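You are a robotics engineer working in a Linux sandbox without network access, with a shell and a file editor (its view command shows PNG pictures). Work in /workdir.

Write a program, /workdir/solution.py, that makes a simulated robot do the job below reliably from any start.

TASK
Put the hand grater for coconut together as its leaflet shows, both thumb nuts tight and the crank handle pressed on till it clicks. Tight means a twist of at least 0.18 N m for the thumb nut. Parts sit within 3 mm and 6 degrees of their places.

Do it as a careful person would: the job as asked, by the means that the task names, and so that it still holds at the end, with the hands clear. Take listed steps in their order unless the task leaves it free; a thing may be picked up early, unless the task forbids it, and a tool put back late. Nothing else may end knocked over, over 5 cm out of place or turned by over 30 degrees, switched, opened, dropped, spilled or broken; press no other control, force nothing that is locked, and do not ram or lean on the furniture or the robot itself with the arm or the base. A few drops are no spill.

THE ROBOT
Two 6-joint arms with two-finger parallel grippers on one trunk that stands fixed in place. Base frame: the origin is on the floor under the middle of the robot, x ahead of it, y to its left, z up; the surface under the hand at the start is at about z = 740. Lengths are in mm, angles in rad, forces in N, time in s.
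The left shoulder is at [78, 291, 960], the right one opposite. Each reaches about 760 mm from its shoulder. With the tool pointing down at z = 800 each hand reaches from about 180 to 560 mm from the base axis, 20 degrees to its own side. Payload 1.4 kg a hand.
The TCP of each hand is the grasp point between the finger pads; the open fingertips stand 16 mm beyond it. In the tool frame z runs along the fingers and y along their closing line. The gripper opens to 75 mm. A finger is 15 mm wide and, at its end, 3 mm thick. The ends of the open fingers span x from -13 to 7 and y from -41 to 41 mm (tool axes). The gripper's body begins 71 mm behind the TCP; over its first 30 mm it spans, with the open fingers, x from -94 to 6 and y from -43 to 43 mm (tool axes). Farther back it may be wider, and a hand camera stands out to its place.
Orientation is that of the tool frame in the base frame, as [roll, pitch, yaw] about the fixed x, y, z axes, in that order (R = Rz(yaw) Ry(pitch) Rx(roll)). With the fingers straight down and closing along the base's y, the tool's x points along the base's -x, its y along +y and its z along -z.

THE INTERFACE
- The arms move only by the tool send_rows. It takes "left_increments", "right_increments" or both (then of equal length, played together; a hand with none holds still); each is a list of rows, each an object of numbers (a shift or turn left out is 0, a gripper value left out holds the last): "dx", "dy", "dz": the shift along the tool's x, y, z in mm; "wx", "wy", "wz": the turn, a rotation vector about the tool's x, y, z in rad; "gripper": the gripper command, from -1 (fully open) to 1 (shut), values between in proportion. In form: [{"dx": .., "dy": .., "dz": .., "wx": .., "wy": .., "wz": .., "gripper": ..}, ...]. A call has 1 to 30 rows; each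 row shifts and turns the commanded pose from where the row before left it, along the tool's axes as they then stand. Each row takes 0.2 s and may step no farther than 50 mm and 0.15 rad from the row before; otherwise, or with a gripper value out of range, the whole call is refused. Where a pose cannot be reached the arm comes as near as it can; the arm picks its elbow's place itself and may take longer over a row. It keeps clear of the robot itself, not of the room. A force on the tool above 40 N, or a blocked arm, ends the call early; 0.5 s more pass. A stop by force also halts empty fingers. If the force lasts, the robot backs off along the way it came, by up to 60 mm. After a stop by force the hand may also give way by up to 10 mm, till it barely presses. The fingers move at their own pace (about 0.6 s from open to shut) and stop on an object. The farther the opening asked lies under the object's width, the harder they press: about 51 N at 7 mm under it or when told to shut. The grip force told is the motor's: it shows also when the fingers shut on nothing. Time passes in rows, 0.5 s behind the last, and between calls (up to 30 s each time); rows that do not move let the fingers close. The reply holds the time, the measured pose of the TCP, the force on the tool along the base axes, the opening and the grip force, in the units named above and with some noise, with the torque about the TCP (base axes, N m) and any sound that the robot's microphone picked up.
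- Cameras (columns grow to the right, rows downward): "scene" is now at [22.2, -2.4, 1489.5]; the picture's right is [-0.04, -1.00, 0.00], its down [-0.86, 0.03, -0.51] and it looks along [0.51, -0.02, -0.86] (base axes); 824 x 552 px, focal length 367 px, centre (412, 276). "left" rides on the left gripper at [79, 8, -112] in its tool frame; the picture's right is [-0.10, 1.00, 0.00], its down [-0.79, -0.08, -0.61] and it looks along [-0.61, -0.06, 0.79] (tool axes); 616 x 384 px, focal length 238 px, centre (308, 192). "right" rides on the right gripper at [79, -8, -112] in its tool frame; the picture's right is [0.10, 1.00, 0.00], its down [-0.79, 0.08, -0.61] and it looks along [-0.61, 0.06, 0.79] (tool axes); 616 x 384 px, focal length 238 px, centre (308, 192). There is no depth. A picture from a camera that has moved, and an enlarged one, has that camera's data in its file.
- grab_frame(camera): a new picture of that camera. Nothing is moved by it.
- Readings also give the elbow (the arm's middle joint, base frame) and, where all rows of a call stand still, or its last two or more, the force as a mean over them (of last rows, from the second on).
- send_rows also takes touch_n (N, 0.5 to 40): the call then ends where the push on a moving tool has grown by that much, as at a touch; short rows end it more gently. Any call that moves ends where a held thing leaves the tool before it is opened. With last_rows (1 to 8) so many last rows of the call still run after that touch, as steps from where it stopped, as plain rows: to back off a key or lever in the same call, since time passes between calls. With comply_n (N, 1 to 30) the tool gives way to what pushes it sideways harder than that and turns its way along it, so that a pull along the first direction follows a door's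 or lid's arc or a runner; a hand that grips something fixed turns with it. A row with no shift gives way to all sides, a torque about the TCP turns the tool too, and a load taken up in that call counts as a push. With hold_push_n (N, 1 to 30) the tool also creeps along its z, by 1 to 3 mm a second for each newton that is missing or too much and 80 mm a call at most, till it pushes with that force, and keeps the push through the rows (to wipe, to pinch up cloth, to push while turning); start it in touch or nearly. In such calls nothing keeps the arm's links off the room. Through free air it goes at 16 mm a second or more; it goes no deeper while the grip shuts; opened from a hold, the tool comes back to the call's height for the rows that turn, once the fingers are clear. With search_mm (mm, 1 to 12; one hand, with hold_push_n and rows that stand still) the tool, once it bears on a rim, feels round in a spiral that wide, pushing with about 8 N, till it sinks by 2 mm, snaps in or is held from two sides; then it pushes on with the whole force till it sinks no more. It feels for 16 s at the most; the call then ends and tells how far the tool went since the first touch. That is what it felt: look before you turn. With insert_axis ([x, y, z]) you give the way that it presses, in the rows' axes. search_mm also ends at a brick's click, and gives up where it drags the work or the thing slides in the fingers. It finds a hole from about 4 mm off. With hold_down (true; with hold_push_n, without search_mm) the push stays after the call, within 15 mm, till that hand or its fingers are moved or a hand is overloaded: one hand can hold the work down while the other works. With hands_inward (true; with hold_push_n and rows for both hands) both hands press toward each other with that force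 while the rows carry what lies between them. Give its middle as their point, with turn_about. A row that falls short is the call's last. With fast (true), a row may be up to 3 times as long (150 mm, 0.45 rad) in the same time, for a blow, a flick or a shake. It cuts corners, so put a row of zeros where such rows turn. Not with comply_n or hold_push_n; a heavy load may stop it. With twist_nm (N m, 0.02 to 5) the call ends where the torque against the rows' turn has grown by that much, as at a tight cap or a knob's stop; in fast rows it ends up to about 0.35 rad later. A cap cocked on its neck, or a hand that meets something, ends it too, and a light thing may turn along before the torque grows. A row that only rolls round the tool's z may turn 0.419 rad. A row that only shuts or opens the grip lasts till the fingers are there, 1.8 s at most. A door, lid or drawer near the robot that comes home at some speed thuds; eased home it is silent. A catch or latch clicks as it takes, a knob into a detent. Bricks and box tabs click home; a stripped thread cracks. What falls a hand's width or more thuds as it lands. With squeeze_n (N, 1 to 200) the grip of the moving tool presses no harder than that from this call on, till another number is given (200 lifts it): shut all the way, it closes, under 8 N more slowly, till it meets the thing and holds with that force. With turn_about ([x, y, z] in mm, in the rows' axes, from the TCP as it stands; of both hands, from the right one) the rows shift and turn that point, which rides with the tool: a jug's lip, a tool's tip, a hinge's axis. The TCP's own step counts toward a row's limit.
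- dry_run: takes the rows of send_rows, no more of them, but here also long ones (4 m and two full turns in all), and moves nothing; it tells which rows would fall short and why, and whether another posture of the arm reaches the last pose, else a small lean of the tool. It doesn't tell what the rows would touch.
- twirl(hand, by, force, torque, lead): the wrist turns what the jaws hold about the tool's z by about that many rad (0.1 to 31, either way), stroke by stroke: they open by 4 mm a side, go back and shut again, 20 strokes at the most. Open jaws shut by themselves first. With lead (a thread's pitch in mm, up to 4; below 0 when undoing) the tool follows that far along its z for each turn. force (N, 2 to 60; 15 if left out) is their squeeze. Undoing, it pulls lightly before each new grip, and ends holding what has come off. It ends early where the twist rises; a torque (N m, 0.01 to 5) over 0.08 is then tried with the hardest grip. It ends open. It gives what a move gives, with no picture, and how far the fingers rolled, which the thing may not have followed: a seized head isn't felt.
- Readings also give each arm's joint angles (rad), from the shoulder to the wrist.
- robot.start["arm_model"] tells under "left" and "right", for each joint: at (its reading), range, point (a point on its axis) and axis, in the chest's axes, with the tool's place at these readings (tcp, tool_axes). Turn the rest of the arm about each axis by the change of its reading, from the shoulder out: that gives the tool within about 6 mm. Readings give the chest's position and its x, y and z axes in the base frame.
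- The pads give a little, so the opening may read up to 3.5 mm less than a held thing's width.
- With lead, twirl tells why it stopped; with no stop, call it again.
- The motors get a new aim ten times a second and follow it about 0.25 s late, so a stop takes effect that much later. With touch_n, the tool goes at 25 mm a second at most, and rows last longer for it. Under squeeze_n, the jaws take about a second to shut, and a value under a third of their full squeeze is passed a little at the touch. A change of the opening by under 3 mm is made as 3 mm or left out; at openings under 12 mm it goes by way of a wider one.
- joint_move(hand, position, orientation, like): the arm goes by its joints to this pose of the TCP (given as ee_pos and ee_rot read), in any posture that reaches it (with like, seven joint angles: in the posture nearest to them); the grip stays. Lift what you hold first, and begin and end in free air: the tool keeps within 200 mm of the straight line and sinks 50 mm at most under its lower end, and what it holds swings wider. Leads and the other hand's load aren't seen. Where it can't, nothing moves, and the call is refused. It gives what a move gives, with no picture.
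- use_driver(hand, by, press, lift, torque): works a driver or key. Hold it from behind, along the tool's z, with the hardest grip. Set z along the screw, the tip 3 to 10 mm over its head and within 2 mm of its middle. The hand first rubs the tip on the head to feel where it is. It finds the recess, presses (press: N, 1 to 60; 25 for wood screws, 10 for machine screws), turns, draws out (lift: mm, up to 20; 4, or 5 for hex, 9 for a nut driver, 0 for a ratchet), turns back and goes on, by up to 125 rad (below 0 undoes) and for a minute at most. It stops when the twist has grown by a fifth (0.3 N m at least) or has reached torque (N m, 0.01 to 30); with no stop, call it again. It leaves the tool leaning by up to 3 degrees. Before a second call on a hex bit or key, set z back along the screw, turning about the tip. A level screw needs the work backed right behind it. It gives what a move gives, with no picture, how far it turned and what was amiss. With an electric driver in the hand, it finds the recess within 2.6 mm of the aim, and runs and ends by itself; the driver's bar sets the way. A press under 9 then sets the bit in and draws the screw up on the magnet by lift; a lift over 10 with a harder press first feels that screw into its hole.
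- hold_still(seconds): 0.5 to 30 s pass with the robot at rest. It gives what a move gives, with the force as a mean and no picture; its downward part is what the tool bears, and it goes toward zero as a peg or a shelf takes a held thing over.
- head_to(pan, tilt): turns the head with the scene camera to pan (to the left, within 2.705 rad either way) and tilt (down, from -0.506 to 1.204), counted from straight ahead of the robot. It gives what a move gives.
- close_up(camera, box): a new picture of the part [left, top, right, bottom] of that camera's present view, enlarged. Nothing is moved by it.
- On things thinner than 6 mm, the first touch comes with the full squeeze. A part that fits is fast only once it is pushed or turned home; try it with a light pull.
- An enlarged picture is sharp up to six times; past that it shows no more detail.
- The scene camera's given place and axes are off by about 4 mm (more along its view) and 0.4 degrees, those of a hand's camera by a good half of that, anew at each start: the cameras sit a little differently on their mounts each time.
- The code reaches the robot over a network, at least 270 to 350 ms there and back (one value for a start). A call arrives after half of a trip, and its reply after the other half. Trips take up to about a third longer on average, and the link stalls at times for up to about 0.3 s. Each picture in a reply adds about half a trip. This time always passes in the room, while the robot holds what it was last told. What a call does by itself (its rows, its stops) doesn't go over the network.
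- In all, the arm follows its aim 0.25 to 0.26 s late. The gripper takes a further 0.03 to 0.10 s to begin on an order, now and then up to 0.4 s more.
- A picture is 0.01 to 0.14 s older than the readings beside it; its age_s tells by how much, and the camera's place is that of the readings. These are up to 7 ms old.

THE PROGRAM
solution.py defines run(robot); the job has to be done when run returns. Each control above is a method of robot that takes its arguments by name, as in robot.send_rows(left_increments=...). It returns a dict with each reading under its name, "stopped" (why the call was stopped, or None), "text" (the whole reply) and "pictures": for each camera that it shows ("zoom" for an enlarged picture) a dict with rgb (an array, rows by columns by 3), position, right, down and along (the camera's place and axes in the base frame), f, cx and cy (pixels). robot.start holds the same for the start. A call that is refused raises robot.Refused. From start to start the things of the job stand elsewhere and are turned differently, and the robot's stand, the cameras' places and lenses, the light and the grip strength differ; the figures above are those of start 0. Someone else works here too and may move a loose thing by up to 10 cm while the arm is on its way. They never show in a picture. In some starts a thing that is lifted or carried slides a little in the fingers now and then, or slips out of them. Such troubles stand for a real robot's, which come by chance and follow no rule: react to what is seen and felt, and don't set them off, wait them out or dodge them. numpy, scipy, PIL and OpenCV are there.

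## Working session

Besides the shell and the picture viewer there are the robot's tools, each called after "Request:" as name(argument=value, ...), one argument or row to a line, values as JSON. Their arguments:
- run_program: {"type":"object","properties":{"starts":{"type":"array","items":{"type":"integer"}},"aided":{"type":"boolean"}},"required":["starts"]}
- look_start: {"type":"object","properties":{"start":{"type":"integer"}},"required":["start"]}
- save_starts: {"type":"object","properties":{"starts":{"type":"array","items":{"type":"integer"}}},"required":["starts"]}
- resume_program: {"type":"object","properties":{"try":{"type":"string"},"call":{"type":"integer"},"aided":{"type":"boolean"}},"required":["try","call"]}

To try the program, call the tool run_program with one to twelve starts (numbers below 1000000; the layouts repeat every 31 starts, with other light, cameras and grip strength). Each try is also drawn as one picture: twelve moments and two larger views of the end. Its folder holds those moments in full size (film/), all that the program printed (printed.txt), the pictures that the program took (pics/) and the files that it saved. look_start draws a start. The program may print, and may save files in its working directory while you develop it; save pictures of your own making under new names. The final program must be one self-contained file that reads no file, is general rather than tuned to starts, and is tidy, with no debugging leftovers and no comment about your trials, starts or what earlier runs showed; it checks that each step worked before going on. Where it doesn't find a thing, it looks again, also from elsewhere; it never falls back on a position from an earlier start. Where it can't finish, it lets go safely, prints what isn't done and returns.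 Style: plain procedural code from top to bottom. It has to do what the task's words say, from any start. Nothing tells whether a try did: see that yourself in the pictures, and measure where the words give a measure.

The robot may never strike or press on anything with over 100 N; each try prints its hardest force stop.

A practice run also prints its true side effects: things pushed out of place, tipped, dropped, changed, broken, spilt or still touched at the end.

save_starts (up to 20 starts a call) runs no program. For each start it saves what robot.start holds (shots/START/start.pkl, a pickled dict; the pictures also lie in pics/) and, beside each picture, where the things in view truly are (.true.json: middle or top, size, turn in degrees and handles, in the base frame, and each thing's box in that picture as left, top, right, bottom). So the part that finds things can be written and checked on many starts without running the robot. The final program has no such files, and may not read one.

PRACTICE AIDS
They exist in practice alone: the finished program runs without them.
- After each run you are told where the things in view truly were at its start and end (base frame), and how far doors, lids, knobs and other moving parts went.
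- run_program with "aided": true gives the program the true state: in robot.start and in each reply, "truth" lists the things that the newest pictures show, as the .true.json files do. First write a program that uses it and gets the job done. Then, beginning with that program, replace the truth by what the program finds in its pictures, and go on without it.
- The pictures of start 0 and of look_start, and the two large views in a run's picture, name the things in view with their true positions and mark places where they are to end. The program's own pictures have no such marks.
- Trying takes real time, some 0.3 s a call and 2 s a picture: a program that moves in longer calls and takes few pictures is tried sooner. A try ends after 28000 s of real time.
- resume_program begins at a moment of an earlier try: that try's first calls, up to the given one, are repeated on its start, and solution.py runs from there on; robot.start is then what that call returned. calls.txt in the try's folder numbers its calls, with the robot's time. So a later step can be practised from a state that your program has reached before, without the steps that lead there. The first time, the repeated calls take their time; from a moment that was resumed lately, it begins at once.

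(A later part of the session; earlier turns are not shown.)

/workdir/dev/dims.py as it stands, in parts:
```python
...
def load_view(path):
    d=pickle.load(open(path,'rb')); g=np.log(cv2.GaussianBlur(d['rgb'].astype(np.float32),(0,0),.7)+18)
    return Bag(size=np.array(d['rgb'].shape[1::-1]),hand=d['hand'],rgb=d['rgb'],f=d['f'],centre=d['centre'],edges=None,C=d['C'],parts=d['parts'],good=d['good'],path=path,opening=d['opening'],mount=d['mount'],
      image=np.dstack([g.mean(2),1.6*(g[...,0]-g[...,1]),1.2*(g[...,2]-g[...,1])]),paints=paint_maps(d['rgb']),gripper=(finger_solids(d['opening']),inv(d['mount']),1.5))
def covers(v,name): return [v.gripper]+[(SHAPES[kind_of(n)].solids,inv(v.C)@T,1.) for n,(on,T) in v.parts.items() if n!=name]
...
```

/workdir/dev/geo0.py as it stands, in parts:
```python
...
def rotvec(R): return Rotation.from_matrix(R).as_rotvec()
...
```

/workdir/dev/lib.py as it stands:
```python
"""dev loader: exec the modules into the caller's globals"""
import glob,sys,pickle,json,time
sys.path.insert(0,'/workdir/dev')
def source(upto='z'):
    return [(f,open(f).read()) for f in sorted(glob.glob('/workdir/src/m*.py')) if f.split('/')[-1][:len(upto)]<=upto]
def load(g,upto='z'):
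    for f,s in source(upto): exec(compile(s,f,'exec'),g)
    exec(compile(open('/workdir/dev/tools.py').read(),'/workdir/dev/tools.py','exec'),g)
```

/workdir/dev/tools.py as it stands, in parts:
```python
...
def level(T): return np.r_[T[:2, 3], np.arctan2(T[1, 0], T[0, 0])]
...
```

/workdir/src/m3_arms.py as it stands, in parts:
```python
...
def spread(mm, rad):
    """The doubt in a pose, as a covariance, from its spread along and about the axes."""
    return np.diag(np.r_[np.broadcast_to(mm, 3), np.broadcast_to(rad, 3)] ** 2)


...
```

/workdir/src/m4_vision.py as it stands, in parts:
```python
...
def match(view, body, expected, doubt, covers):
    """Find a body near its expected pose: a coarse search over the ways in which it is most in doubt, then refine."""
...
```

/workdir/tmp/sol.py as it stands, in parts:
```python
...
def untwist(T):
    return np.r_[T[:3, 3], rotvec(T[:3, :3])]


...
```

```bash
cd /workdir; grep "^\[\(27[6-9]\|28[0-9]\|29[0-3]\)|" runs/049_start65/dbg.txt | cut -c1-200; cat > tmp/c2.py <<'E'
exec(open('/workdir/dev/dims.py').read())
r_,_,s_=sys.argv[1].partition("."); run=glob.glob(f"/workdir/runs/{int(r_):03d}_start{s_ or chr(42)}")[0]
a,b=map(int,sys.argv[2].split('-'))
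for f in sorted(glob.glob(run+'/ov/*.pkl')):
    n=int(f[-8:-4])
    if a<=n<=b:
        v=load_view(f)
        if not(v.good.get('pan') and v.good.get('frame')): continue
        out={}
        for name in ('frame','pan'):
            T=inv(v.C)@v.parts[name][1]
            out[name]=match(v,SHAPES[name],T,spread(3,.05),covers(v,name))
        d=untwist(inv(v.parts['frame'][1])@v.parts['pan'][1]); e=inv(out['frame'].T)@out['pan'].T
        print(n,v.hand,'filter',d[:3],'free fit',e[:3,3],rotvec(e[:3,:3])/DEG,len(out['pan'].points.u),round(out['pan'].quality,2),'cam',(inv(v.parts['frame'][1])@v.C)[:3,3], 'yaw',round(level(v.parts['frame'][1])[2]/DEG))
E
python tmp/c2.py 49.65 276-340
```

```text
[276|450] send_rows {'right_increments': 1} pos [ 435.8 -236.1  858.7] F [ 0.4  0.7 -0.4] M [-0.02 -0.03  0.04] w 36.0 g 0.0  right joints allow a turn about the tool's z of: [1.745, -2.269]
[277|451] send_rows {'right_increments': 4} pos [ 399.9 -231.6  881.2] F [ 1.4 -1.2 -0.5] M [0. 0. 0.] w 36.0 g 0.0  right joints allow a turn about the tool's z of: [1.745, -2.443]
[278|451] look right ('frame',) ok=True f=385 1.3s corr 0.7mm 0.35deg fra 548/81/98/1.0 hop 226/81/83/0.9 pan 278/68/89/1.3 blo1 30/84/7/0.7! blo2 162/79/84/0.6
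[278|451] nudge right 1.2871138581606296 [ 0.   40.82 19.55  1.87  1.87 -0.59]
[279|456] send_rows {'right_increments': 10} pos [ 432.3 -171.3  825.9] F [-1.1 -0.4 -0.3] M [-0.02  0.    0.02] w 0.0 g 40.1  right joints allow a turn about the tool's z of: [1.571, -2.618]
[280|456] look right ('pan', 'frame') ok=True f=332 1.3s corr 1.6mm 0.41deg fra 520/80/87/1.4 hop 185/74/81/2.2 pan 215/59/85/0.8 blo1 95/69/16/1.1! blo2 27/86/59/0.1
[281|460] send_rows {'right_increments': 11} pos [ 461.8 -175.2  791. ] F [-0.1 -0.1  1.2] M [ 0.03 -0.05  0.01] w 0.0 g 39.8  right joints allow a turn about the tool's z of: [1.571, -2.618]
[282|460] look right ('pan', 'frame') ok=True f=308 1.7s corr 1.0mm 0.02deg fra 565/78/80/1.4 hop 123/79/76/0.9 pan 206/60/91/1.3
[282|460] pan before [ 1.47 -1.56 17.97  0.04  0.01  0.33]
[283|464] send_rows {'right_increments': 13} pos [ 458.8 -176.1  784.9] F [-1.5 -0.5  4.9] M [0.   0.04 0.  ] w 0.0 g 40.4  right joints allow a turn about the tool's z of: [1.571, -2.618]
[284|464] look right ('pan', 'frame') ok=True f=310 1.3s corr 0.8mm 0.13deg fra 557/78/80/0.9 hop 128/80/77/1.1 pan 206/66/85/1.1 nut1 12/80/100/0.7
[284|464] pan [ 2.38 -0.09 17.61  0.81  0.11  0.02] friction 2.0 tip [-3.25 41.32 20.61]
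[285|468] send_rows {'right_increments': 12} pos [ 457.7 -182.8  784.6] F [0.5 1.  3.2] M [-0.04 -0.04 -0.03] w 0.0 g 40.6  right joints allow a turn about the tool's z of: [1.571, -2.618]
[286|468] look right ('pan', 'frame') ok=True f=311 1.6s corr 1.1mm 0.20deg fra 555/77/80/1.3 hop 147/77/78/0.8 pan 200/66/84/1.1 nut1 14/79/100/0.3
[286|468] pan [-3.84  0.86 17.82  0.9  -0.03  1.75] friction 1.4 tip [-1.32 40.24 20.4 ]
[287|473] send_rows {'right_increments': 13} pos [ 458.7 -178.2  785. ] F [-0.5 -1.3  3. ] M [-0.05 -0.02 -0.05] w 0.0 g 40.1  right joints allow a turn about the tool's z of: [1.571, -2.618]
[288|473] look right ('pan', 'frame') ok=True f=309 1.7s corr 2.7mm 0.47deg fra 559/77/80/3.1 hop 120/81/78/1.1 pan 207/63/84/1.5
[288|473] pan [-0.04 -0.23 18.06  0.13  0.03  1.  ] friction 1.4 tip [-3.62 40.49 20.55]
[289|476] send_rows {'right_increments': 9} pos [ 459.9 -178.8  785.5] F [ 0.2 -0.1 -0.4] M [ 0.02 -0.03  0.  ] w 0.0 g 40.2  right joints allow a turn about the tool's z of: [1.571, -2.618]
[290|478] send_rows {'right_increments': 3} pos [ 457.9 -179.   802.5] F [ 0.8  0.  -1.5] M [ 0.04  0.   -0.01] w 0.0 g 40.2  right joints allow a turn about the tool's z of: [1.571, -2.618]
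[291|478] look right ('pan', 'frame') ok=True f=313 1.2s corr 2.0mm 0.38deg fra 563/77/83/1.5 hop 156/78/78/0.4 pan 234/64/87/0.8 blo1 31/74/16/1.4! blo2 12/84/50/0.3
[291|478] pan after [-0.43 -0.7  18.05  0.04 -0.04  0.94]
[292|480] send_rows {'right_increments': 2} pos [ 435.1 -171.5  825.5] F [1.1 0.5 0.1] M [ 0.   -0.01 -0.03] w 0.0 g 40.2  right joints allow a turn about the tool's z of: [1.571, -2.618]
[292|480] CHECKPOINT 292 frame
[292|480] TRUTH frame [498.0, -188.0, 812.0] 81.0 | pan [-1.51 -3.28 36.  ] y0 t0 | block [-58.69  -0.18 104.  ] y-180 t0 | block [ 60.98  -1.48 104.  ] y-180 t0
[292|480] DONE frame
[292|480] PLAN roller right 2.26 [ 3.93  0.   -0.52  3.11  0.   -0.41] [  0.     0.   100.     0.     0.     3.14]
[293|485] send_rows {'right_increments': 21} pos [380.6   7.7 896.7] F [-1.  -0.9 -1. ] M [ 0.01  0.01 -0.02] w 69.6 g 0.1  right joints allow a turn about the tool's z of: [2.793, -1.396]
278 right filter [ 0.56 -0.77 17.78] free fit [ 2.39 -4.88 17.34] [-0.58 -0.05 -0.42] 257 0.7 cam [-68.52 226.06 117.83] yaw 80
280 right filter [ 1.09 -1.4  17.99] free fit [ 1.49 -1.12 17.74] [0.37 0.56 0.47] 206 0.61 cam [ -9.61 199.87 125.59] yaw 79
282 right filter [ 1.47 -1.56 17.97] free fit [ 2.85 -0.95 17.58] [ 0.6  -0.5   0.77] 204 0.62 cam [ -8.97 169.3   90.5 ] yaw 79
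284 right filter [ 2.38 -0.09 17.61] free fit [ 2.7   0.71 17.18] [1.28 0.21 0.05] 193 0.65 cam [ -9.8  171.37  86.34] yaw 79
286 right filter [-3.84  0.86 17.82] free fit [-3.77  1.45 17.67] [1.1  0.   1.45] 179 0.67 cam [-14.32 171.13  86.64] yaw 79
288 right filter [-0.04 -0.23 18.06] free fit [-0.78  0.47 17.18] [1.38 0.31 0.35] 192 0.65 cam [-12.87 170.4   86.78] yaw 79
291 right filter [-0.43 -0.7  18.05] free fit [-1.26 -2.   17.17] [ 0.37 -0.08  0.82] 217 0.65 cam [-13.57 172.04 103.78] yaw 79
306 right filter [-0.89 -2.11 17.98] free fit [-1.81 -3.06 18.28] [ 0.72 -0.74 -0.3 ] 84 0.8 cam [-109.56   -8.44  241.58] yaw 79
308 right filter [-1.   -2.4  17.97] free fit [-0.43 -2.98 18.41] [ 1.1  -0.08  0.03] 86 0.79 cam [-110.35   -8.76  242.44] yaw 79
310 right filter [-1.07 -2.54 17.97] free fit [-0.68 -3.01 18.42] [ 0.82 -0.17 -0.04] 88 0.79 cam [-109.53   -8.68  242.17] yaw 79
312 right filter [-1.1  -2.63 17.97] free fit [-2.12 -3.2  18.11] [-0.24 -0.4  -0.38] 89 0.78 cam [-110.64   -9.31  228.96] yaw 79
314 right filter [-1.23 -2.73 17.97] free fit [-2.93 -3.74 18.86] [-0.15  1.27  0.78] 74 0.78 cam [-109.87   -9.17  205.04] yaw 79
316 right filter [-1.32 -2.76 17.94] free fit [-3.13 -3.29 17.87] [-0.17 -0.43 -0.16] 45 0.8 cam [-110.33   -8.7   189.24] yaw 79
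320 right filter [-1.37 -2.8  17.93] free fit [-2.73 -3.02 17.84] [-0.64 -0.82 -0.2 ] 100 0.77 cam [-120.17   -7.5   231.61] yaw 79
```

```bash
cd /workdir; sed -n 175,287p src/m6a_find.py; sed -n 120,199p src/m4_vision.py
```

```text
            del now.parts[name]


def missing():
    return sorted((name for name in NAMES if name not in now.parts), key=lambda name: list(OUTLINES).index(kind_of(name)))


def search(hand, tipped=False):
    """From where the hand is: tie its camera to the known parts, confirm the new ones and look for the missing ones."""
    look(hand)
    wide = now.view
    if not now.parts or any(fit and fit.good for name, fit in now.fits.items() if now.parts[name].on != hand):
        for name in list(now.unsure):
            confirm(wide, name)
        in_vain = set()
        for name in missing():
            sorts = OUTLINES[kind_of(name)]
            if kind_of(name) not in in_vain and not spot(wide, name, sorts if tipped else sorts[:1]):
                in_vain.add(kind_of(name))
    return wide


def hull(points):
    """The cells within the hull of points that are given in cells, column first."""
    return cv2.fillConvexPoly(np.zeros(CELLS, np.uint8), cv2.convexHull(np.int32(np.round(points))), 1) > 0


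def morph(cells, how, size):
    return cv2.morphologyEx(np.uint8(cells), how, np.ones((size, size))) > 0


def table_top(wooden, near):
    """The cells between the table's ends and behind its front edge, which the wooden cells near the parts show best."""
    angle = cv2.minAreaRect(np.float32(CELL_MIDDLES[wooden & near, :2]))[2] * DEG
    along, depth = sorted(np.moveaxis((CELL_MIDDLES @ rot(UP * angle))[..., :2], 2, 0), key=lambda side: -np.ptp(side[wooden]))
    depth = depth * np.sign(depth[wooden & near].mean())
    return (depth > depth[wooden & near].min() + 5) & (along > along[wooden].min() + 5) & (along < along[wooden].max() - 5)


def map_table(views):
    """From the views of the survey: which cells are bare table, and how high other things may stand on the rest."""
    shown, bare = np.zeros(CELLS), np.zeros(CELLS)
    for view in views:
        steady = now.x[SLOT[view.hand]]
        back = inv(ARM_BASE[view.hand] @ twist(steady[12:18]) @ chain(view.joints + steady[:6]) @ mount(view.hand))
        parts = masked(view, [(part.shape.solids, back @ where(name), 0) for name, part in now.parts.items()])
        covered = morph(parts | gripper_pixels(view), cv2.MORPH_DILATE, 7)
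        plain = view.paints[WOOD] & (norm(np.gradient(view.image[..., 0]), axis=0) < .065)
        C = apply(back, CELL_MIDDLES)
        shows, u = in_sight(view, ~covered, C)
        shows &= norm(C, axis=-1) < 750
        shown += shows
        bare += shows & pixels(morph(plain | covered, cv2.MORPH_ERODE, 5)[None], 0, u)
    under = np.any([footprint(part.shape, where(name), 1) for name, part in now.parts.items()], 0)
    clear = under | (bare >= np.maximum(1, .35 * shown))
    between = hull(np.argwhere(under)[:, ::-1])
    top = table_top(morph(clear, cv2.MORPH_OPEN, 6) | under, morph(between, cv2.MORPH_DILATE, 31))
    clutter = morph(morph(top & ~clear, cv2.MORPH_CLOSE, 3) & ~under, cv2.MORPH_OPEN, 3)
    now.ground = TABLE + clutter * np.clip(1.5 * CELL * cv2.distanceTransform(np.uint8(clutter), cv2.DIST_L2, 5), 80, 200)
    beside = top & morph(between, cv2.MORPH_DILATE, 25) & morph(bare >= np.maximum(2, .7 * shown), cv2.MORPH_CLOSE, 3)
    now.table = (between | beside) & ~clutter


# ---------------------------------------------------------------- surveying the table

def viewpoint(hand, inward, out, roll):
    """A pose high over the table: turned inward and rolled by these angles, and near (0) or far (1)."""
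    side = 1 if hand == 'right' else -1
    return ARM_BASE[hand] @ chain([side * inward * DEG, .1 + .28 * out, 1.55 - .28 * out, 1.44, 0, side * roll * DEG])


def viewpoints():
    return [(hand, viewpoint(hand, inward, out, roll)) for hand in HANDS
            for inward in (-25, 0, 25, 50) for out in (0, 1) for roll in (-95, 0, 95)]


def look_from(hand, T):
    park(other(hand))
    travel(hand, T, None if held_by(hand) else 0)


def seen_well(hand, T, P):
    """How well the hand's camera would see points with the tool at T, from 0 to 1."""
    lens, C = now.lens[hand], apply(inv(T @ mount(hand)), P)
    u = np.abs(project(lens, C) - lens.centre * (1, .72)) / lens.centre
    behind_hand = (project(lens, C)[..., 1] > lens.centre[1] * (.72 + 1.6 * u[..., 0])) & (u[..., 0] < .5)
    return ((C[..., 2] > 20) & (u < (.88, .6)).all(-1) & ~behind_hand) * np.clip((600 - norm(C, axis=-1)) / 200, 0, 1)


def survey(first=(), near=None):
    """Look from the given places, then from those that show most of what is still wanted, till all parts are sure."""
    places, views, first, seen, hand = viewpoints(), [], list(first), np.zeros(CELLS), None
    while first or missing() or now.unsure:
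        if len(views) > 24:
            raise Trouble(f"the {' and '.join(missing() + list(now.unsure))} cannot be found")
        if first:
            hand, T = first.pop(0)
        else:
            known = np.array([where(name)[:3, 3] for name in now.parts] if near is None else [near]).reshape(-1, 3)
            off = norm(CELL_MIDDLES[:, :, None, :2] - known[:, :2], axis=-1).min(-1, initial=600)
            wanted = (np.exp(-(off / 150) ** 2) + .01) * .3 ** seen * bool(missing())

            def gain(place):
                sure = sum(seen_well(*place, where(name)[:3, 3]) for name, eye in now.unsure.items()
                           if norm((place[1] @ mount(place[0]))[:3, 3] - eye) > 80)
                return (np.sum(wanted * seen_well(*place, CELL_MIDDLES)) / (wanted.sum() + 1e-9) + sure / 3) * (1 if place[0] == hand else .8)

            hand, T = places.pop(int(np.argmax([gain(place) for place in places])))
        look_from(hand, T)
        views.append(search(hand, tipped=near is not None or len(views) > 14))
        seen += seen_well(hand, T, CELL_MIDDLES)
        say('view', hand, 'missing', missing(), 'unsure', list(now.unsure))
    return views
    strained = np.linalg.solve(np.eye(6) + weight @ doubt, pull)
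    quality, surprise = w.sum(1).mean(), np.sqrt(strained @ doubt @ strained)
    painted = pixels(view.paints, points.paint, points.u - (2 + view.f / 250) * points.n).mean()
    return Bag(T=T, view=view, points=points, weight=weight, pull=pull, quality=quality, surprise=surprise, painted=painted)


def is_good(name, fit):
    """Whether a fit can be trusted. The bright pan shows few inner edges, but on the red frame its paint is telling."""
    least = .45 if name == 'pan' and now.parts[name].on == 'frame' and fit.painted > .9 else .58 - now.lenience
    return fit.quality > least and fit.painted > (.08 if fit.quality > .76 else .25) and fit.surprise < 5.5


def match(view, body, expected, doubt, covers):
    """Find a body near its expected pose: a coarse search over the ways in which it is most in doubt, then refine."""
    points = edge_points(view, body, expected, covers)
    if len(points.u) < 12:
        return None
    root = np.linalg.cholesky(doubt)
    _, pace, ways = np.linalg.svd(points.slope @ root / np.sqrt(len(points.u)), full_matrices=False)
    starts = [np.zeros(6)]
    if pace[0] > 1:
        step = 1.3
        while np.prod(2 * np.floor(3 * pace / step) + 1) > 9000:
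            step *= 1.1
        z = np.stack(np.meshgrid(*[np.arange(-k, k + 1) * step / s for s, k in zip(pace, np.floor(3 * pace / step))]), -1)
        z = z.reshape(-1, 6)
        z = z[norm(z, axis=1) < 3.6]
        shifts = z @ ways @ root.T
        few = slice(None, None, 1 + len(points.u) // 160)
        moved = np.einsum('kij,nj->kni', Rotation.from_rotvec(shifts[:, 3:]).as_matrix(), points.P[few]) + shifts[:, None, :3]
        score = edge_score(view, project(view, apply(expected, moved)), points.n[few]) * (1 - .01 * np.sum(z * z, 1))
        starts = []
        while len(starts) < 3 and score.max() > 0:
            best = score.argmax()
            starts.append(shifts[best])
            score[(norm((z - z[best]) * pace, axis=1) < 2.5 * step) | (score < .75 * score[best])] = 0
    fits = [refine(view, body, expected @ twist(d), expected, doubt, covers) for d in starts]
    return max(filter(None, fits), key=lambda fit: fit.quality - .004 * fit.surprise ** 2, default=None)


def covers_in(view, name=None):
    """What may hide a part: the gripper and the other parts."""
    back = inv(camera(view.hand))
    return [view.gripper] + [(part.shape.solids, back @ where(n), .3) for n, part in now.parts.items() if n != name]


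def measure(view, name, leeway=()):
    """Measure a part in a view and, if it is found there, take the measure in.

    Where it does not fit well, it may have shifted: each of the doubts in leeway is then tried in turn.
    """
    hand, part = view.hand, now.parts[name]

    def in_camera():
        return inv(camera(hand)) @ where(name)

    expected = in_camera()
    corners = apply(expected, part.shape.corners)
    u = project(view, corners)
    if corners[:, 2].max() < 30 or (u.max(0) < 0).any() or (u.min(0) > view.size).any():
        return None
    view = shrunk(view, FINEST.get(kind_of(name), np.inf) * norm(expected[:3, 3]) / view.f)
    H, covers = slope(in_camera, [hand, name, part.on]), covers_in(view, name)
    if np.sqrt(np.diag(H @ now.P @ H.T)[:3].sum()) > .4 * np.ptp(part.shape.corners, axis=0).max():
        return None
    slack = spread(.25, .35 / np.ptp(part.shape.corners, axis=0).max())
    fit, added = None, 0
    for more in (0, *leeway):
        if fit and fit.good and fit.quality > .68:
            break
        new = match(view, part.shape, expected, H @ now.P @ H.T + slack + more, covers)
        if new:
            new.good = is_good(name, new)
            if not fit or (new.good, new.quality) > (fit.good, fit.quality + .04):
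                fit, added = new, more
    if fit and fit.good:
        doubt_more(name, added)
        loosen = inv(np.eye(6) + fit.weight @ slack)
        absorb(H, loosen @ fit.weight, loosen @ fit.pull)
    return fit
```

```bash
cd /workdir; grep "^\[\(1[1-6][0-9]\)|" runs/049_start74/dbg.txt | grep -v "look " | cut -c1-130; python tmp/c2.py 49.74 110-200 | cut -c1-170
```

```text
[110|171] send_rows {'left_increments': 12} pos [537.8 416.2 796. ] F [ 1.   0.2 -0.3] M [0.01 0.01 0.  ] w 0.0 g 43.2  left joint
[111|171] pan before [ 0.67 30.64 20.93  2.25 -0.03  1.26]
[112|175] send_rows {'left_increments': 13} pos [537.1 417.1 793.1] F [-1.   0.3  5.3] M [-0.03  0.05  0.01] w 0.0 g 43.8  left jo
[113|175] pan [ 0.65 30.44 20.95  2.2  -0.    1.25] friction 2.0 tip [-1.63  9.79 25.4 ]
[114|180] send_rows {'left_increments': 16} pos [567.  416.9 794.5] F [0.4 0.5 4.3] M [0.01 0.04 0.02] w 0.0 g 43.3  left joints a
[115|180] pan [ 2.78  3.05 20.22  1.8  -0.01  0.55] friction 1.4 tip [-2.05  8.15 25.56]
[116|184] send_rows {'left_increments': 12} pos [580.5 411.6 791.5] F [0.2 1.1 0.6] M [-0.04  0.01  0.  ] w 0.0 g 43.3  left joint
[117|184] pan [ 1.63 -1.57 17.89 -0.06  0.01  0.36] friction 1.4 tip [-5.55 -1.46 25.59]
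[118|188] send_rows {'left_increments': 13} pos [577.4 408.  790.2] F [0.5 0.9 2.2] M [ 0.04 -0.01 -0.02] w 0.0 g 42.9  left joint
[119|188] pan [ 0.62  2.12 18.08  0.02  0.    0.4 ] friction 1.1 tip [-7.23 -2.3  24.89]
[120|192] send_rows {'left_increments': 12} pos [580.4 406.9 790.9] F [-0.2  0.4  2.6] M [0.02 0.04 0.  ] w 0.0 g 43.3  left joint
[121|192] pan [-0.38 -0.99 18.07 -0.06  0.    0.64] friction 0.9 tip [-7.39 -1.94 24.9 ]
[122|196] send_rows {'left_increments': 9} pos [580.  407.1 792.3] F [-2.4  0.2  1. ] M [0.01 0.   0.04] w 0.0 g 43.4  left joints
[123|197] send_rows {'left_increments': 3} pos [578.8 406.6 805.8] F [-0.4  0.2 -0.7] M [0.02 0.01 0.  ] w 0.0 g 43.2  left joints
[124|197] pan after [-1.56 -2.93 17.89 -0.28  0.    0.76]
[125|200] send_rows {'left_increments': 2} pos [550.1 413.3 830.4] F [ 1.7  0.7 -0.4] M [0.   0.   0.03] w 0.0 g 43.3  left joints
[125|200] TROUBLE pan the pan is not in the middle 
[126|201] send_rows {'left_increments': 1} pos [549.7 412.2 829.4] F [-0.7 -0.3  0. ] M [ 0.02 -0.02 -0.02] w 0.0 g 42.8  left joi
[127|202] send_rows {'left_increments': 1} pos [550.5 412.5 829.5] F [0.8 0.3 0. ] M [0.   0.   0.01] w 14.0 g 0.1  left joints al
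[128|204] send_rows {'left_increments': 3} pos [514.8 417.8 833.5] F [ 2.6  0.5 -0.5] M [-0.01  0.06  0.02] w 14.0 g 0.1  left joi
[128|204] nudge left 0.9063242344697924 [ 0.    8.57 20.04  1.98  1.98 -0.44]
[129|206] send_rows {'left_increments': 2} pos [550.3 416.6 837.1] F [-0.9  0.5  0.4] M [ 0.02  0.   -0.03] w 0.0 g 44.8  left joi
[131|210] send_rows {'left_increments': 11} pos [570.8 414.  794.9] F [-0.8 -0.9  0.6] M [ 0.   -0.01  0.  ] w 0.0 g 45.4  left jo
[132|210] pan before [-1.69 -2.94 17.7  -0.48  0.08  0.73]
[133|214] send_rows {'left_increments': 14} pos [569.9 413.7 790.1] F [1.8 0.2 4.8] M [ 0.    0.06 -0.05] w 0.0 g 45.5  left joint
[134|214] pan [-1.68 -3.07 17.66 -0.53  0.03  0.76] friction 2.0 tip [-0.64  9.87 25.61]
[135|218] send_rows {'left_increments': 12} pos [563.6 418.7 790. ] F [ 1.3 -0.2  4.1] M [-0.04  0.01  0.01] w 0.0 g 45.1  left jo
[136|218] pan [ 0.31  2.67 17.89 -0.04 -0.02  0.87] friction 1.4 tip [-0.67  9.97 25.59]
[137|223] send_rows {'left_increments': 14} pos [568.6 415.7 790.8] F [-2.7 -0.5  4.3] M [ 0.01  0.03 -0.07] w 0.0 g 45.3  left jo
[138|223] pan [ 0.13 -1.39 17.9  -0.07 -0.01  0.59] friction 1.1 tip [-0.37  9.82 25.59]
[139|227] send_rows {'left_increments': 13} pos [566.9 416.4 790.3] F [0.6 0.1 3.8] M [ 0.01  0.02 -0.05] w 0.0 g 45.4  left joint
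[140|227] pan [ 1.52  1.36 18.11  0.03  0.01  0.51] friction 0.8 tip [-1.84  8.45 25.01]
[141|231] send_rows {'left_increments': 11} pos [567.2 414.5 790.5] F [-0.9  0.1  1. ] M [0.03 0.   0.03] w 0.0 g 45.4  left joint
[142|231] pan [ 1.    1.58 18.1   0.04  0.01  0.41] friction 1.2 tip [-1.87  8.16 25.1 ]
[143|234] send_rows {'left_increments': 10} pos [569.9 412.8 790.8] F [-0.4  0.3  2.7] M [-0.01  0.04 -0.01] w 0.0 g 44.6  left jo
[144|234] pan [-1.44 -2.67 17.66 -0.39  0.    0.59] friction 0.6 tip [-0.93  9.8  25.68]
[145|239] send_rows {'left_increments': 12} pos [568.5 415.9 790.5] F [0.9 0.4 2.7] M [-0.03  0.   -0.02] w 0.0 g 45.6  left joint
[146|239] pan [ 0.32 -0.88 18.09 -0.03  0.    0.62] friction 0.8 tip [-2.46  8.6  24.97]
[147|242] send_rows {'left_increments': 9} pos [569.9 416.  792.1] F [-1.1 -0.5  0.2] M [0.01 0.01 0.02] w 0.0 g 45.4  left joints
[148|243] send_rows {'left_increments': 3} pos [567.1 415.7 805.4] F [ 0.7  0.5 -1.3] M [ 0.   -0.05  0.02] w 0.0 g 45.3  left joi
[149|243] pan after [-1.15 -2.89 17.71 -0.51 -0.11  0.73]
[150|246] send_rows {'left_increments': 2} pos [552.2 415.9 831.8] F [ 1.  -0.3  0.3] M [-0.03 -0.02 -0.01] w 0.0 g 45.4  left joi
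[150|246] TROUBLE pan the pan is not in the middle 
[151|247] send_rows {'left_increments': 1} pos [552.3 415.6 831.9] F [-1.6 -0.5 -1. ] M [ 0.04 -0.03 -0.01] w 0.0 g 45.1  left joi
[152|248] send_rows {'left_increments': 1} pos [553.  415.9 832.8] F [-0.4 -0.1  0. ] M [ 0.03 -0.05  0.02] w 14.0 g 0.1  left joi
[153|249] send_rows {'left_increments': 1} pos [549.6 415.3 829.9] F [ 1.7 -0.3  0.1] M [ 0.    0.02 -0.01] w 14.0 g 0.1  left joi
[153|249] nudge left 0.8678183850771223 [ 0.    8.57 20.04  1.98  1.98 -0.44]
[154|251] send_rows {'left_increments': 2} pos [549.6 415.6 830. ] F [0.4 1.  0.2] M [0.04 0.01 0.  ] w 0.0 g 44.9  left joints al
[156|255] send_rows {'left_increments': 11} pos [572.1 417.9 795.8] F [-0.5 -0.4  0.2] M [-0.02 -0.03  0.01] w 0.0 g 45.3  left jo
[157|255] pan before [-1.18 -3.12 17.5  -0.5  -0.04  0.62]
[158|259] send_rows {'left_increments': 14} pos [570.3 416.3 789.9] F [-2.2 -0.2  3.9] M [-0.01  0.06  0.  ] w 0.0 g 45.0  left jo
[159|259] pan [-1.18 -3.17 17.52 -0.52 -0.03  0.61] friction 2.0 tip [ 1.55  9.34 25.63]
[160|263] send_rows {'left_increments': 12} pos [565.3 420.4 789.9] F [1.2 0.6 4.1] M [-0.02  0.04  0.  ] w 0.0 g 45.1  left joint
[161|263] pan [ 1.51  2.74 18.08  0.03  0.01  0.47] friction 1.4 tip [ 0.16  7.93 24.97]
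[162|268] send_rows {'left_increments': 14} pos [570.1 416.3 790.7] F [-1.9 -0.1  3.3] M [0.   0.04 0.03] w 0.0 g 45.6  left joint
[163|268] pan [-1.13 -1.9  17.9  -0.06  0.    0.39] friction 0.8 tip [ 1.5   8.73 25.52]
[164|272] send_rows {'left_increments': 12} pos [568.  419.  790.4] F [-1.1 -1.2  3.6] M [-0.02 -0.02  0.02] w 0.0 g 45.0  left jo
[165|272] pan [ 0.83  0.59 18.1   0.02  0.02  0.42] friction 0.6 tip [-0.17  7.58 24.91]
[166|275] send_rows {'left_increments': 9} pos [569.7 419.1 792.1] F [-1.1 -0.4  0.3] M [0.01 0.   0.  ] w 0.0 g 45.6  left joints
[167|277] send_rows {'left_increments': 3} pos [567.2 418.2 805.5] F [-0.3 -0.6 -0.5] M [-0.01 -0.01 -0.03] w 0.0 g 45.4  left joi
[168|277] pan after [-0.66 -0.69 17.89 -0.04 -0.03  0.69]
[169|279] send_rows {'left_increments': 2} pos [549.8 415.8 831. ] F [ 1.7 -0.4 -1.1] M [0.   0.01 0.  ] w 0.0 g 45.4  left joints
[169|279] CHECKPOINT 169 pan
[169|279] TRUTH frame [573.0, 410.0, 812.0] -90.0 | pan [ 1.  1. 36.] y1 t0
[169|279] DONE pan
[169|279] CHECKPOINT 169 frame
[169|279] TRUTH frame [573.0, 410.0, 812.0] -90.0 | pan [ 1.  1. 36.] y1 t0
[169|279] DONE frame
[169|279] PLAN block 1 left 0.79 [ 0.   15.88 32.32  2.03  2.03 -0.36] [-60.   0.  82.   0.   0.  -0.]
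111 left filter [ 0.67 30.64 20.93] free fit [ 0.05 29.56 21.43] [1.46 0.84 0.3 ] 330 0.67 cam [  8.9  160.53 110.56] yaw 92
113 left filter [ 0.65 30.44 20.95] free fit [-0.17 29.22 21.41] [ 1.44  1.15 -0.12] 323 0.69 cam [  9.33 160.75 109.28] yaw 92
115 left filter [ 2.78  3.05 20.22] free fit [ 3.32  2.52 20.71] [ 0.69 -0.32  0.9 ] 279 0.72 cam [ 10.6  133.5  105.57] yaw 91
117 left filter [ 1.63 -1.57 17.89] free fit [ 1.84 -2.03 17.47] [-0.42  0.17  0.28] 261 0.72 cam [  7.3  118.78 105.49] yaw 91
119 left filter [ 0.62  2.12 18.08] free fit [ 0.74  2.28 18.42] [-0.03  0.06  0.47] 277 0.71 cam [  3.97 121.14 106.01] yaw 91
121 left filter [-0.38 -0.99 18.07] free fit [-0.45 -1.07 18.54] [-0.25  0.2   0.48] 300 0.69 cam [  2.68 119.01 104.79] yaw 91
124 left filter [-1.56 -2.93 17.89] free fit [-1.79 -2.91 17.62] [-0.63  0.21  0.6 ] 272 0.69 cam [  1.47 119.49 120.49] yaw 91
130 left filter [-1.61 -2.77 17.81] free fit [-1.67 -2.95 16.92] [-0.34 -0.28  0.92] 273 0.59 cam [ 10.12 148.57 149.75] yaw 91
132 left filter [-1.69 -2.94 17.7 ] free fit [-1.72 -2.85 17.58] [-0.52  0.09  0.68] 240 0.73 cam [  7.36 127.93 109.03] yaw 91
134 left filter [-1.68 -3.07 17.66] free fit [-1.77 -3.01 17.53] [-0.45  0.11  0.61] 236 0.72 cam [  6.79 128.72 105.7 ] yaw 91
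136 left filter [ 0.31  2.67 17.89] free fit [ 0.39  2.68 16.97] [ 0.12 -0.13  1.25] 232 0.73 cam [  8.24 133.77 107.03] yaw 91
138 left filter [ 0.13 -1.39 17.9 ] free fit [ 0.63 -2.01 17.6 ] [-0.56 -0.    0.63] 231 0.71 cam [  8.65 130.74 104.9 ] yaw 91
140 left filter [ 1.52  1.36 18.11] free fit [ 1.52  1.58 18.56] [-0.04  0.13  0.48] 251 0.71 cam [  8.76 131.4  105.81] yaw 91
142 left filter [ 1.    1.58 18.1 ] free fit [ 1.32  1.78 18.51] [0.08 0.07 0.44] 252 0.72 cam [  7.84 131.39 105.87] yaw 91
144 left filter [-1.44 -2.67 17.66] free fit [-1.56 -2.45 17.44] [-0.26 -0.03  0.52] 290 0.67 cam [  6.73 129.27 105.33] yaw 91
146 left filter [ 0.32 -0.88 18.09] free fit [-0.06 -0.4  18.65] [-0.13  0.17  0.35] 252 0.72 cam [  7.46 129.89 104.55] yaw 91
149 left filter [-1.15 -2.89 17.71] free fit [-1.24 -3.14 17.37] [-0.56  0.04  0.56] 238 0.71 cam [  7.51 131.   119.84] yaw 91
155 left filter [-1.   -2.98 17.55] free fit [-0.51 -3.06 17.32] [-0.51 -0.68  1.22] 263 0.64 cam [  7.03 148.36 144.36] yaw 91
157 left filter [-1.18 -3.12 17.5 ] free fit [-1.19 -3.   17.43] [-0.48  0.03  0.6 ] 239 0.71 cam [  9.55 126.88 108.97] yaw 91
159 left filter [-1.18 -3.17 17.52] free fit [-0.99 -3.32 17.78] [-0.71 -0.23  0.84] 235 0.71 cam [  9.21 128.22 105.46] yaw 91
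161 left filter [ 1.51  2.74 18.08] free fit [ 1.28  3.09 18.39] [0.17 0.2  0.26] 251 0.72 cam [ 10.26 132.24 105.87] yaw 91
163 left filter [-1.13 -1.9  17.9 ] free fit [-0.69 -2.72 17.6 ] [-0.62  0.06  0.56] 234 0.7 cam [  9.05 128.95 105.37] yaw 91
165 left filter [ 0.83  0.59 18.1 ] free fit [ 0.53  0.6  18.61] [-0.08  0.31  0.2 ] 255 0.72 cam [  9.51 130.24 104.89] yaw 91
168 left filter [-0.66 -0.69 17.89] free fit [-0.65 -1.76 17.42] [-0.63 -0.03  0.73] 240 0.69 cam [ 10.07 130.94 120.37] yaw 91
183 left filter [-0.7  -0.85 17.81] free fit [-0.13 -2.01 15.86] [-0.69 -0.29  0.58] 351 0.73 cam [-51.21 135.78 254.52] yaw 91
185 left filter [-0.67 -0.89 17.73] free fit [ 0.09  2.03 20.77] [ 1.44 -0.63  1.  ] 382 0.76 cam [-52.09 132.89 238.41] yaw 91
187 left filter [-0.64 -0.89 17.67] free fit [ 0.06  2.14 20.64] [ 1.44 -0.7   0.99] 421 0.76 cam [-51.98 132.86 228.46] yaw 91
189 left filter [-0.62 -0.93 17.62] free fit [ 0.71 -0.33 18.96] [ 1.79 -1.38  1.25] 375 0.72 cam [-52.12 133.06 204.23] yaw 91
191 left filter [-0.59 -1.01 17.59] free fit [ 0.26 -1.01 19.2 ] [ 1.36 -0.72  1.26] 410 0.71 cam [-52.36 132.53 188.33] yaw 91
195 left filter [-0.58 -1.2  17.57] free fit [-0.09 -0.32 20.7 ] [ 1.22 -0.46  0.97] 405 0.72 cam [-52.23 144.82 221.92] yaw 91
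```

```bash
cd /workdir; cat dev/ed.py; cat dev/mk.sh; cat dev/exp.py dev/full.py
```

```text
def sub(f,a,b,n=1):
    f=f if '/' in f else [x for x in __import__('glob').glob('/workdir/src/*.py') if x.split('/')[-1].startswith(f+'_')][0]
    s=open(f).read(); assert s.count(a)>=1,(f,a); assert n==0 or s.count(a)==1,('many',f,a); open(f,'w').write(s.replace(a,b))
def between(f,a,b,new):
    f=f if '/' in f else [x for x in __import__('glob').glob('/workdir/src/*.py') if x.split('/')[-1].startswith(f+'_')][0]
    s=open(f).read(); i=s.index(a); j=s.index(b,i) if b else len(s); open(f,'w').write(s[:i]+new+s[j:])
#!/bin/bash
# mk.sh RUN.START CK FIRST [LAST] : solution.py = resume stub
r=${1%%.*}; s=${1#*.}
cat > /workdir/solution.py <<X
exec(open('/workdir/dev/exp.py').read())
exec(open('/workdir/dev/full.py').read())
def run(robot): guarded(lambda r: resume_all(r,'$(printf %03d $r)_start$s',$2,'$3',$( [ -n "$4" ] && echo "'$4'" || echo None)),robot)
X
import sys,traceback; sys.path.insert(0,'/workdir/dev')
import lib; lib.load(globals()); wrap_dev()
def guarded(f,robot):
    try: f(robot)
    except Exception: say(traceback.format_exc()); print(traceback.format_exc()[-90:])
    finally: pickle.dump(DEV.log,open('log.pkl','wb'))
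def show(p): say('PLAN',p.hand,f'cost {p.cost:.2f}','grip',untwist(p.grip.T),'goal',untwist(p.goal.pose))
def resume_all(robot,run,ck,first,last=None):
    restore(robot,f'/workdir/runs/{run}/ck{ck}.pkl'); DEV.aided=False
    names=[n for n,_ in STEPS]
    try:
        for n,step in STEPS[names.index(first):(names.index(last)+1 if last else None)]: persist(step,n); say('DONE',n)
    except Trouble as why: print(why)
    finish()
run0=run; persist0=persist; recover0=recover
def persist(step,name):
    persist0(step,name); checkpoint(name); tell_truth()
def run(robot):
    DEV.aided=False
    guarded(run0,robot)
```

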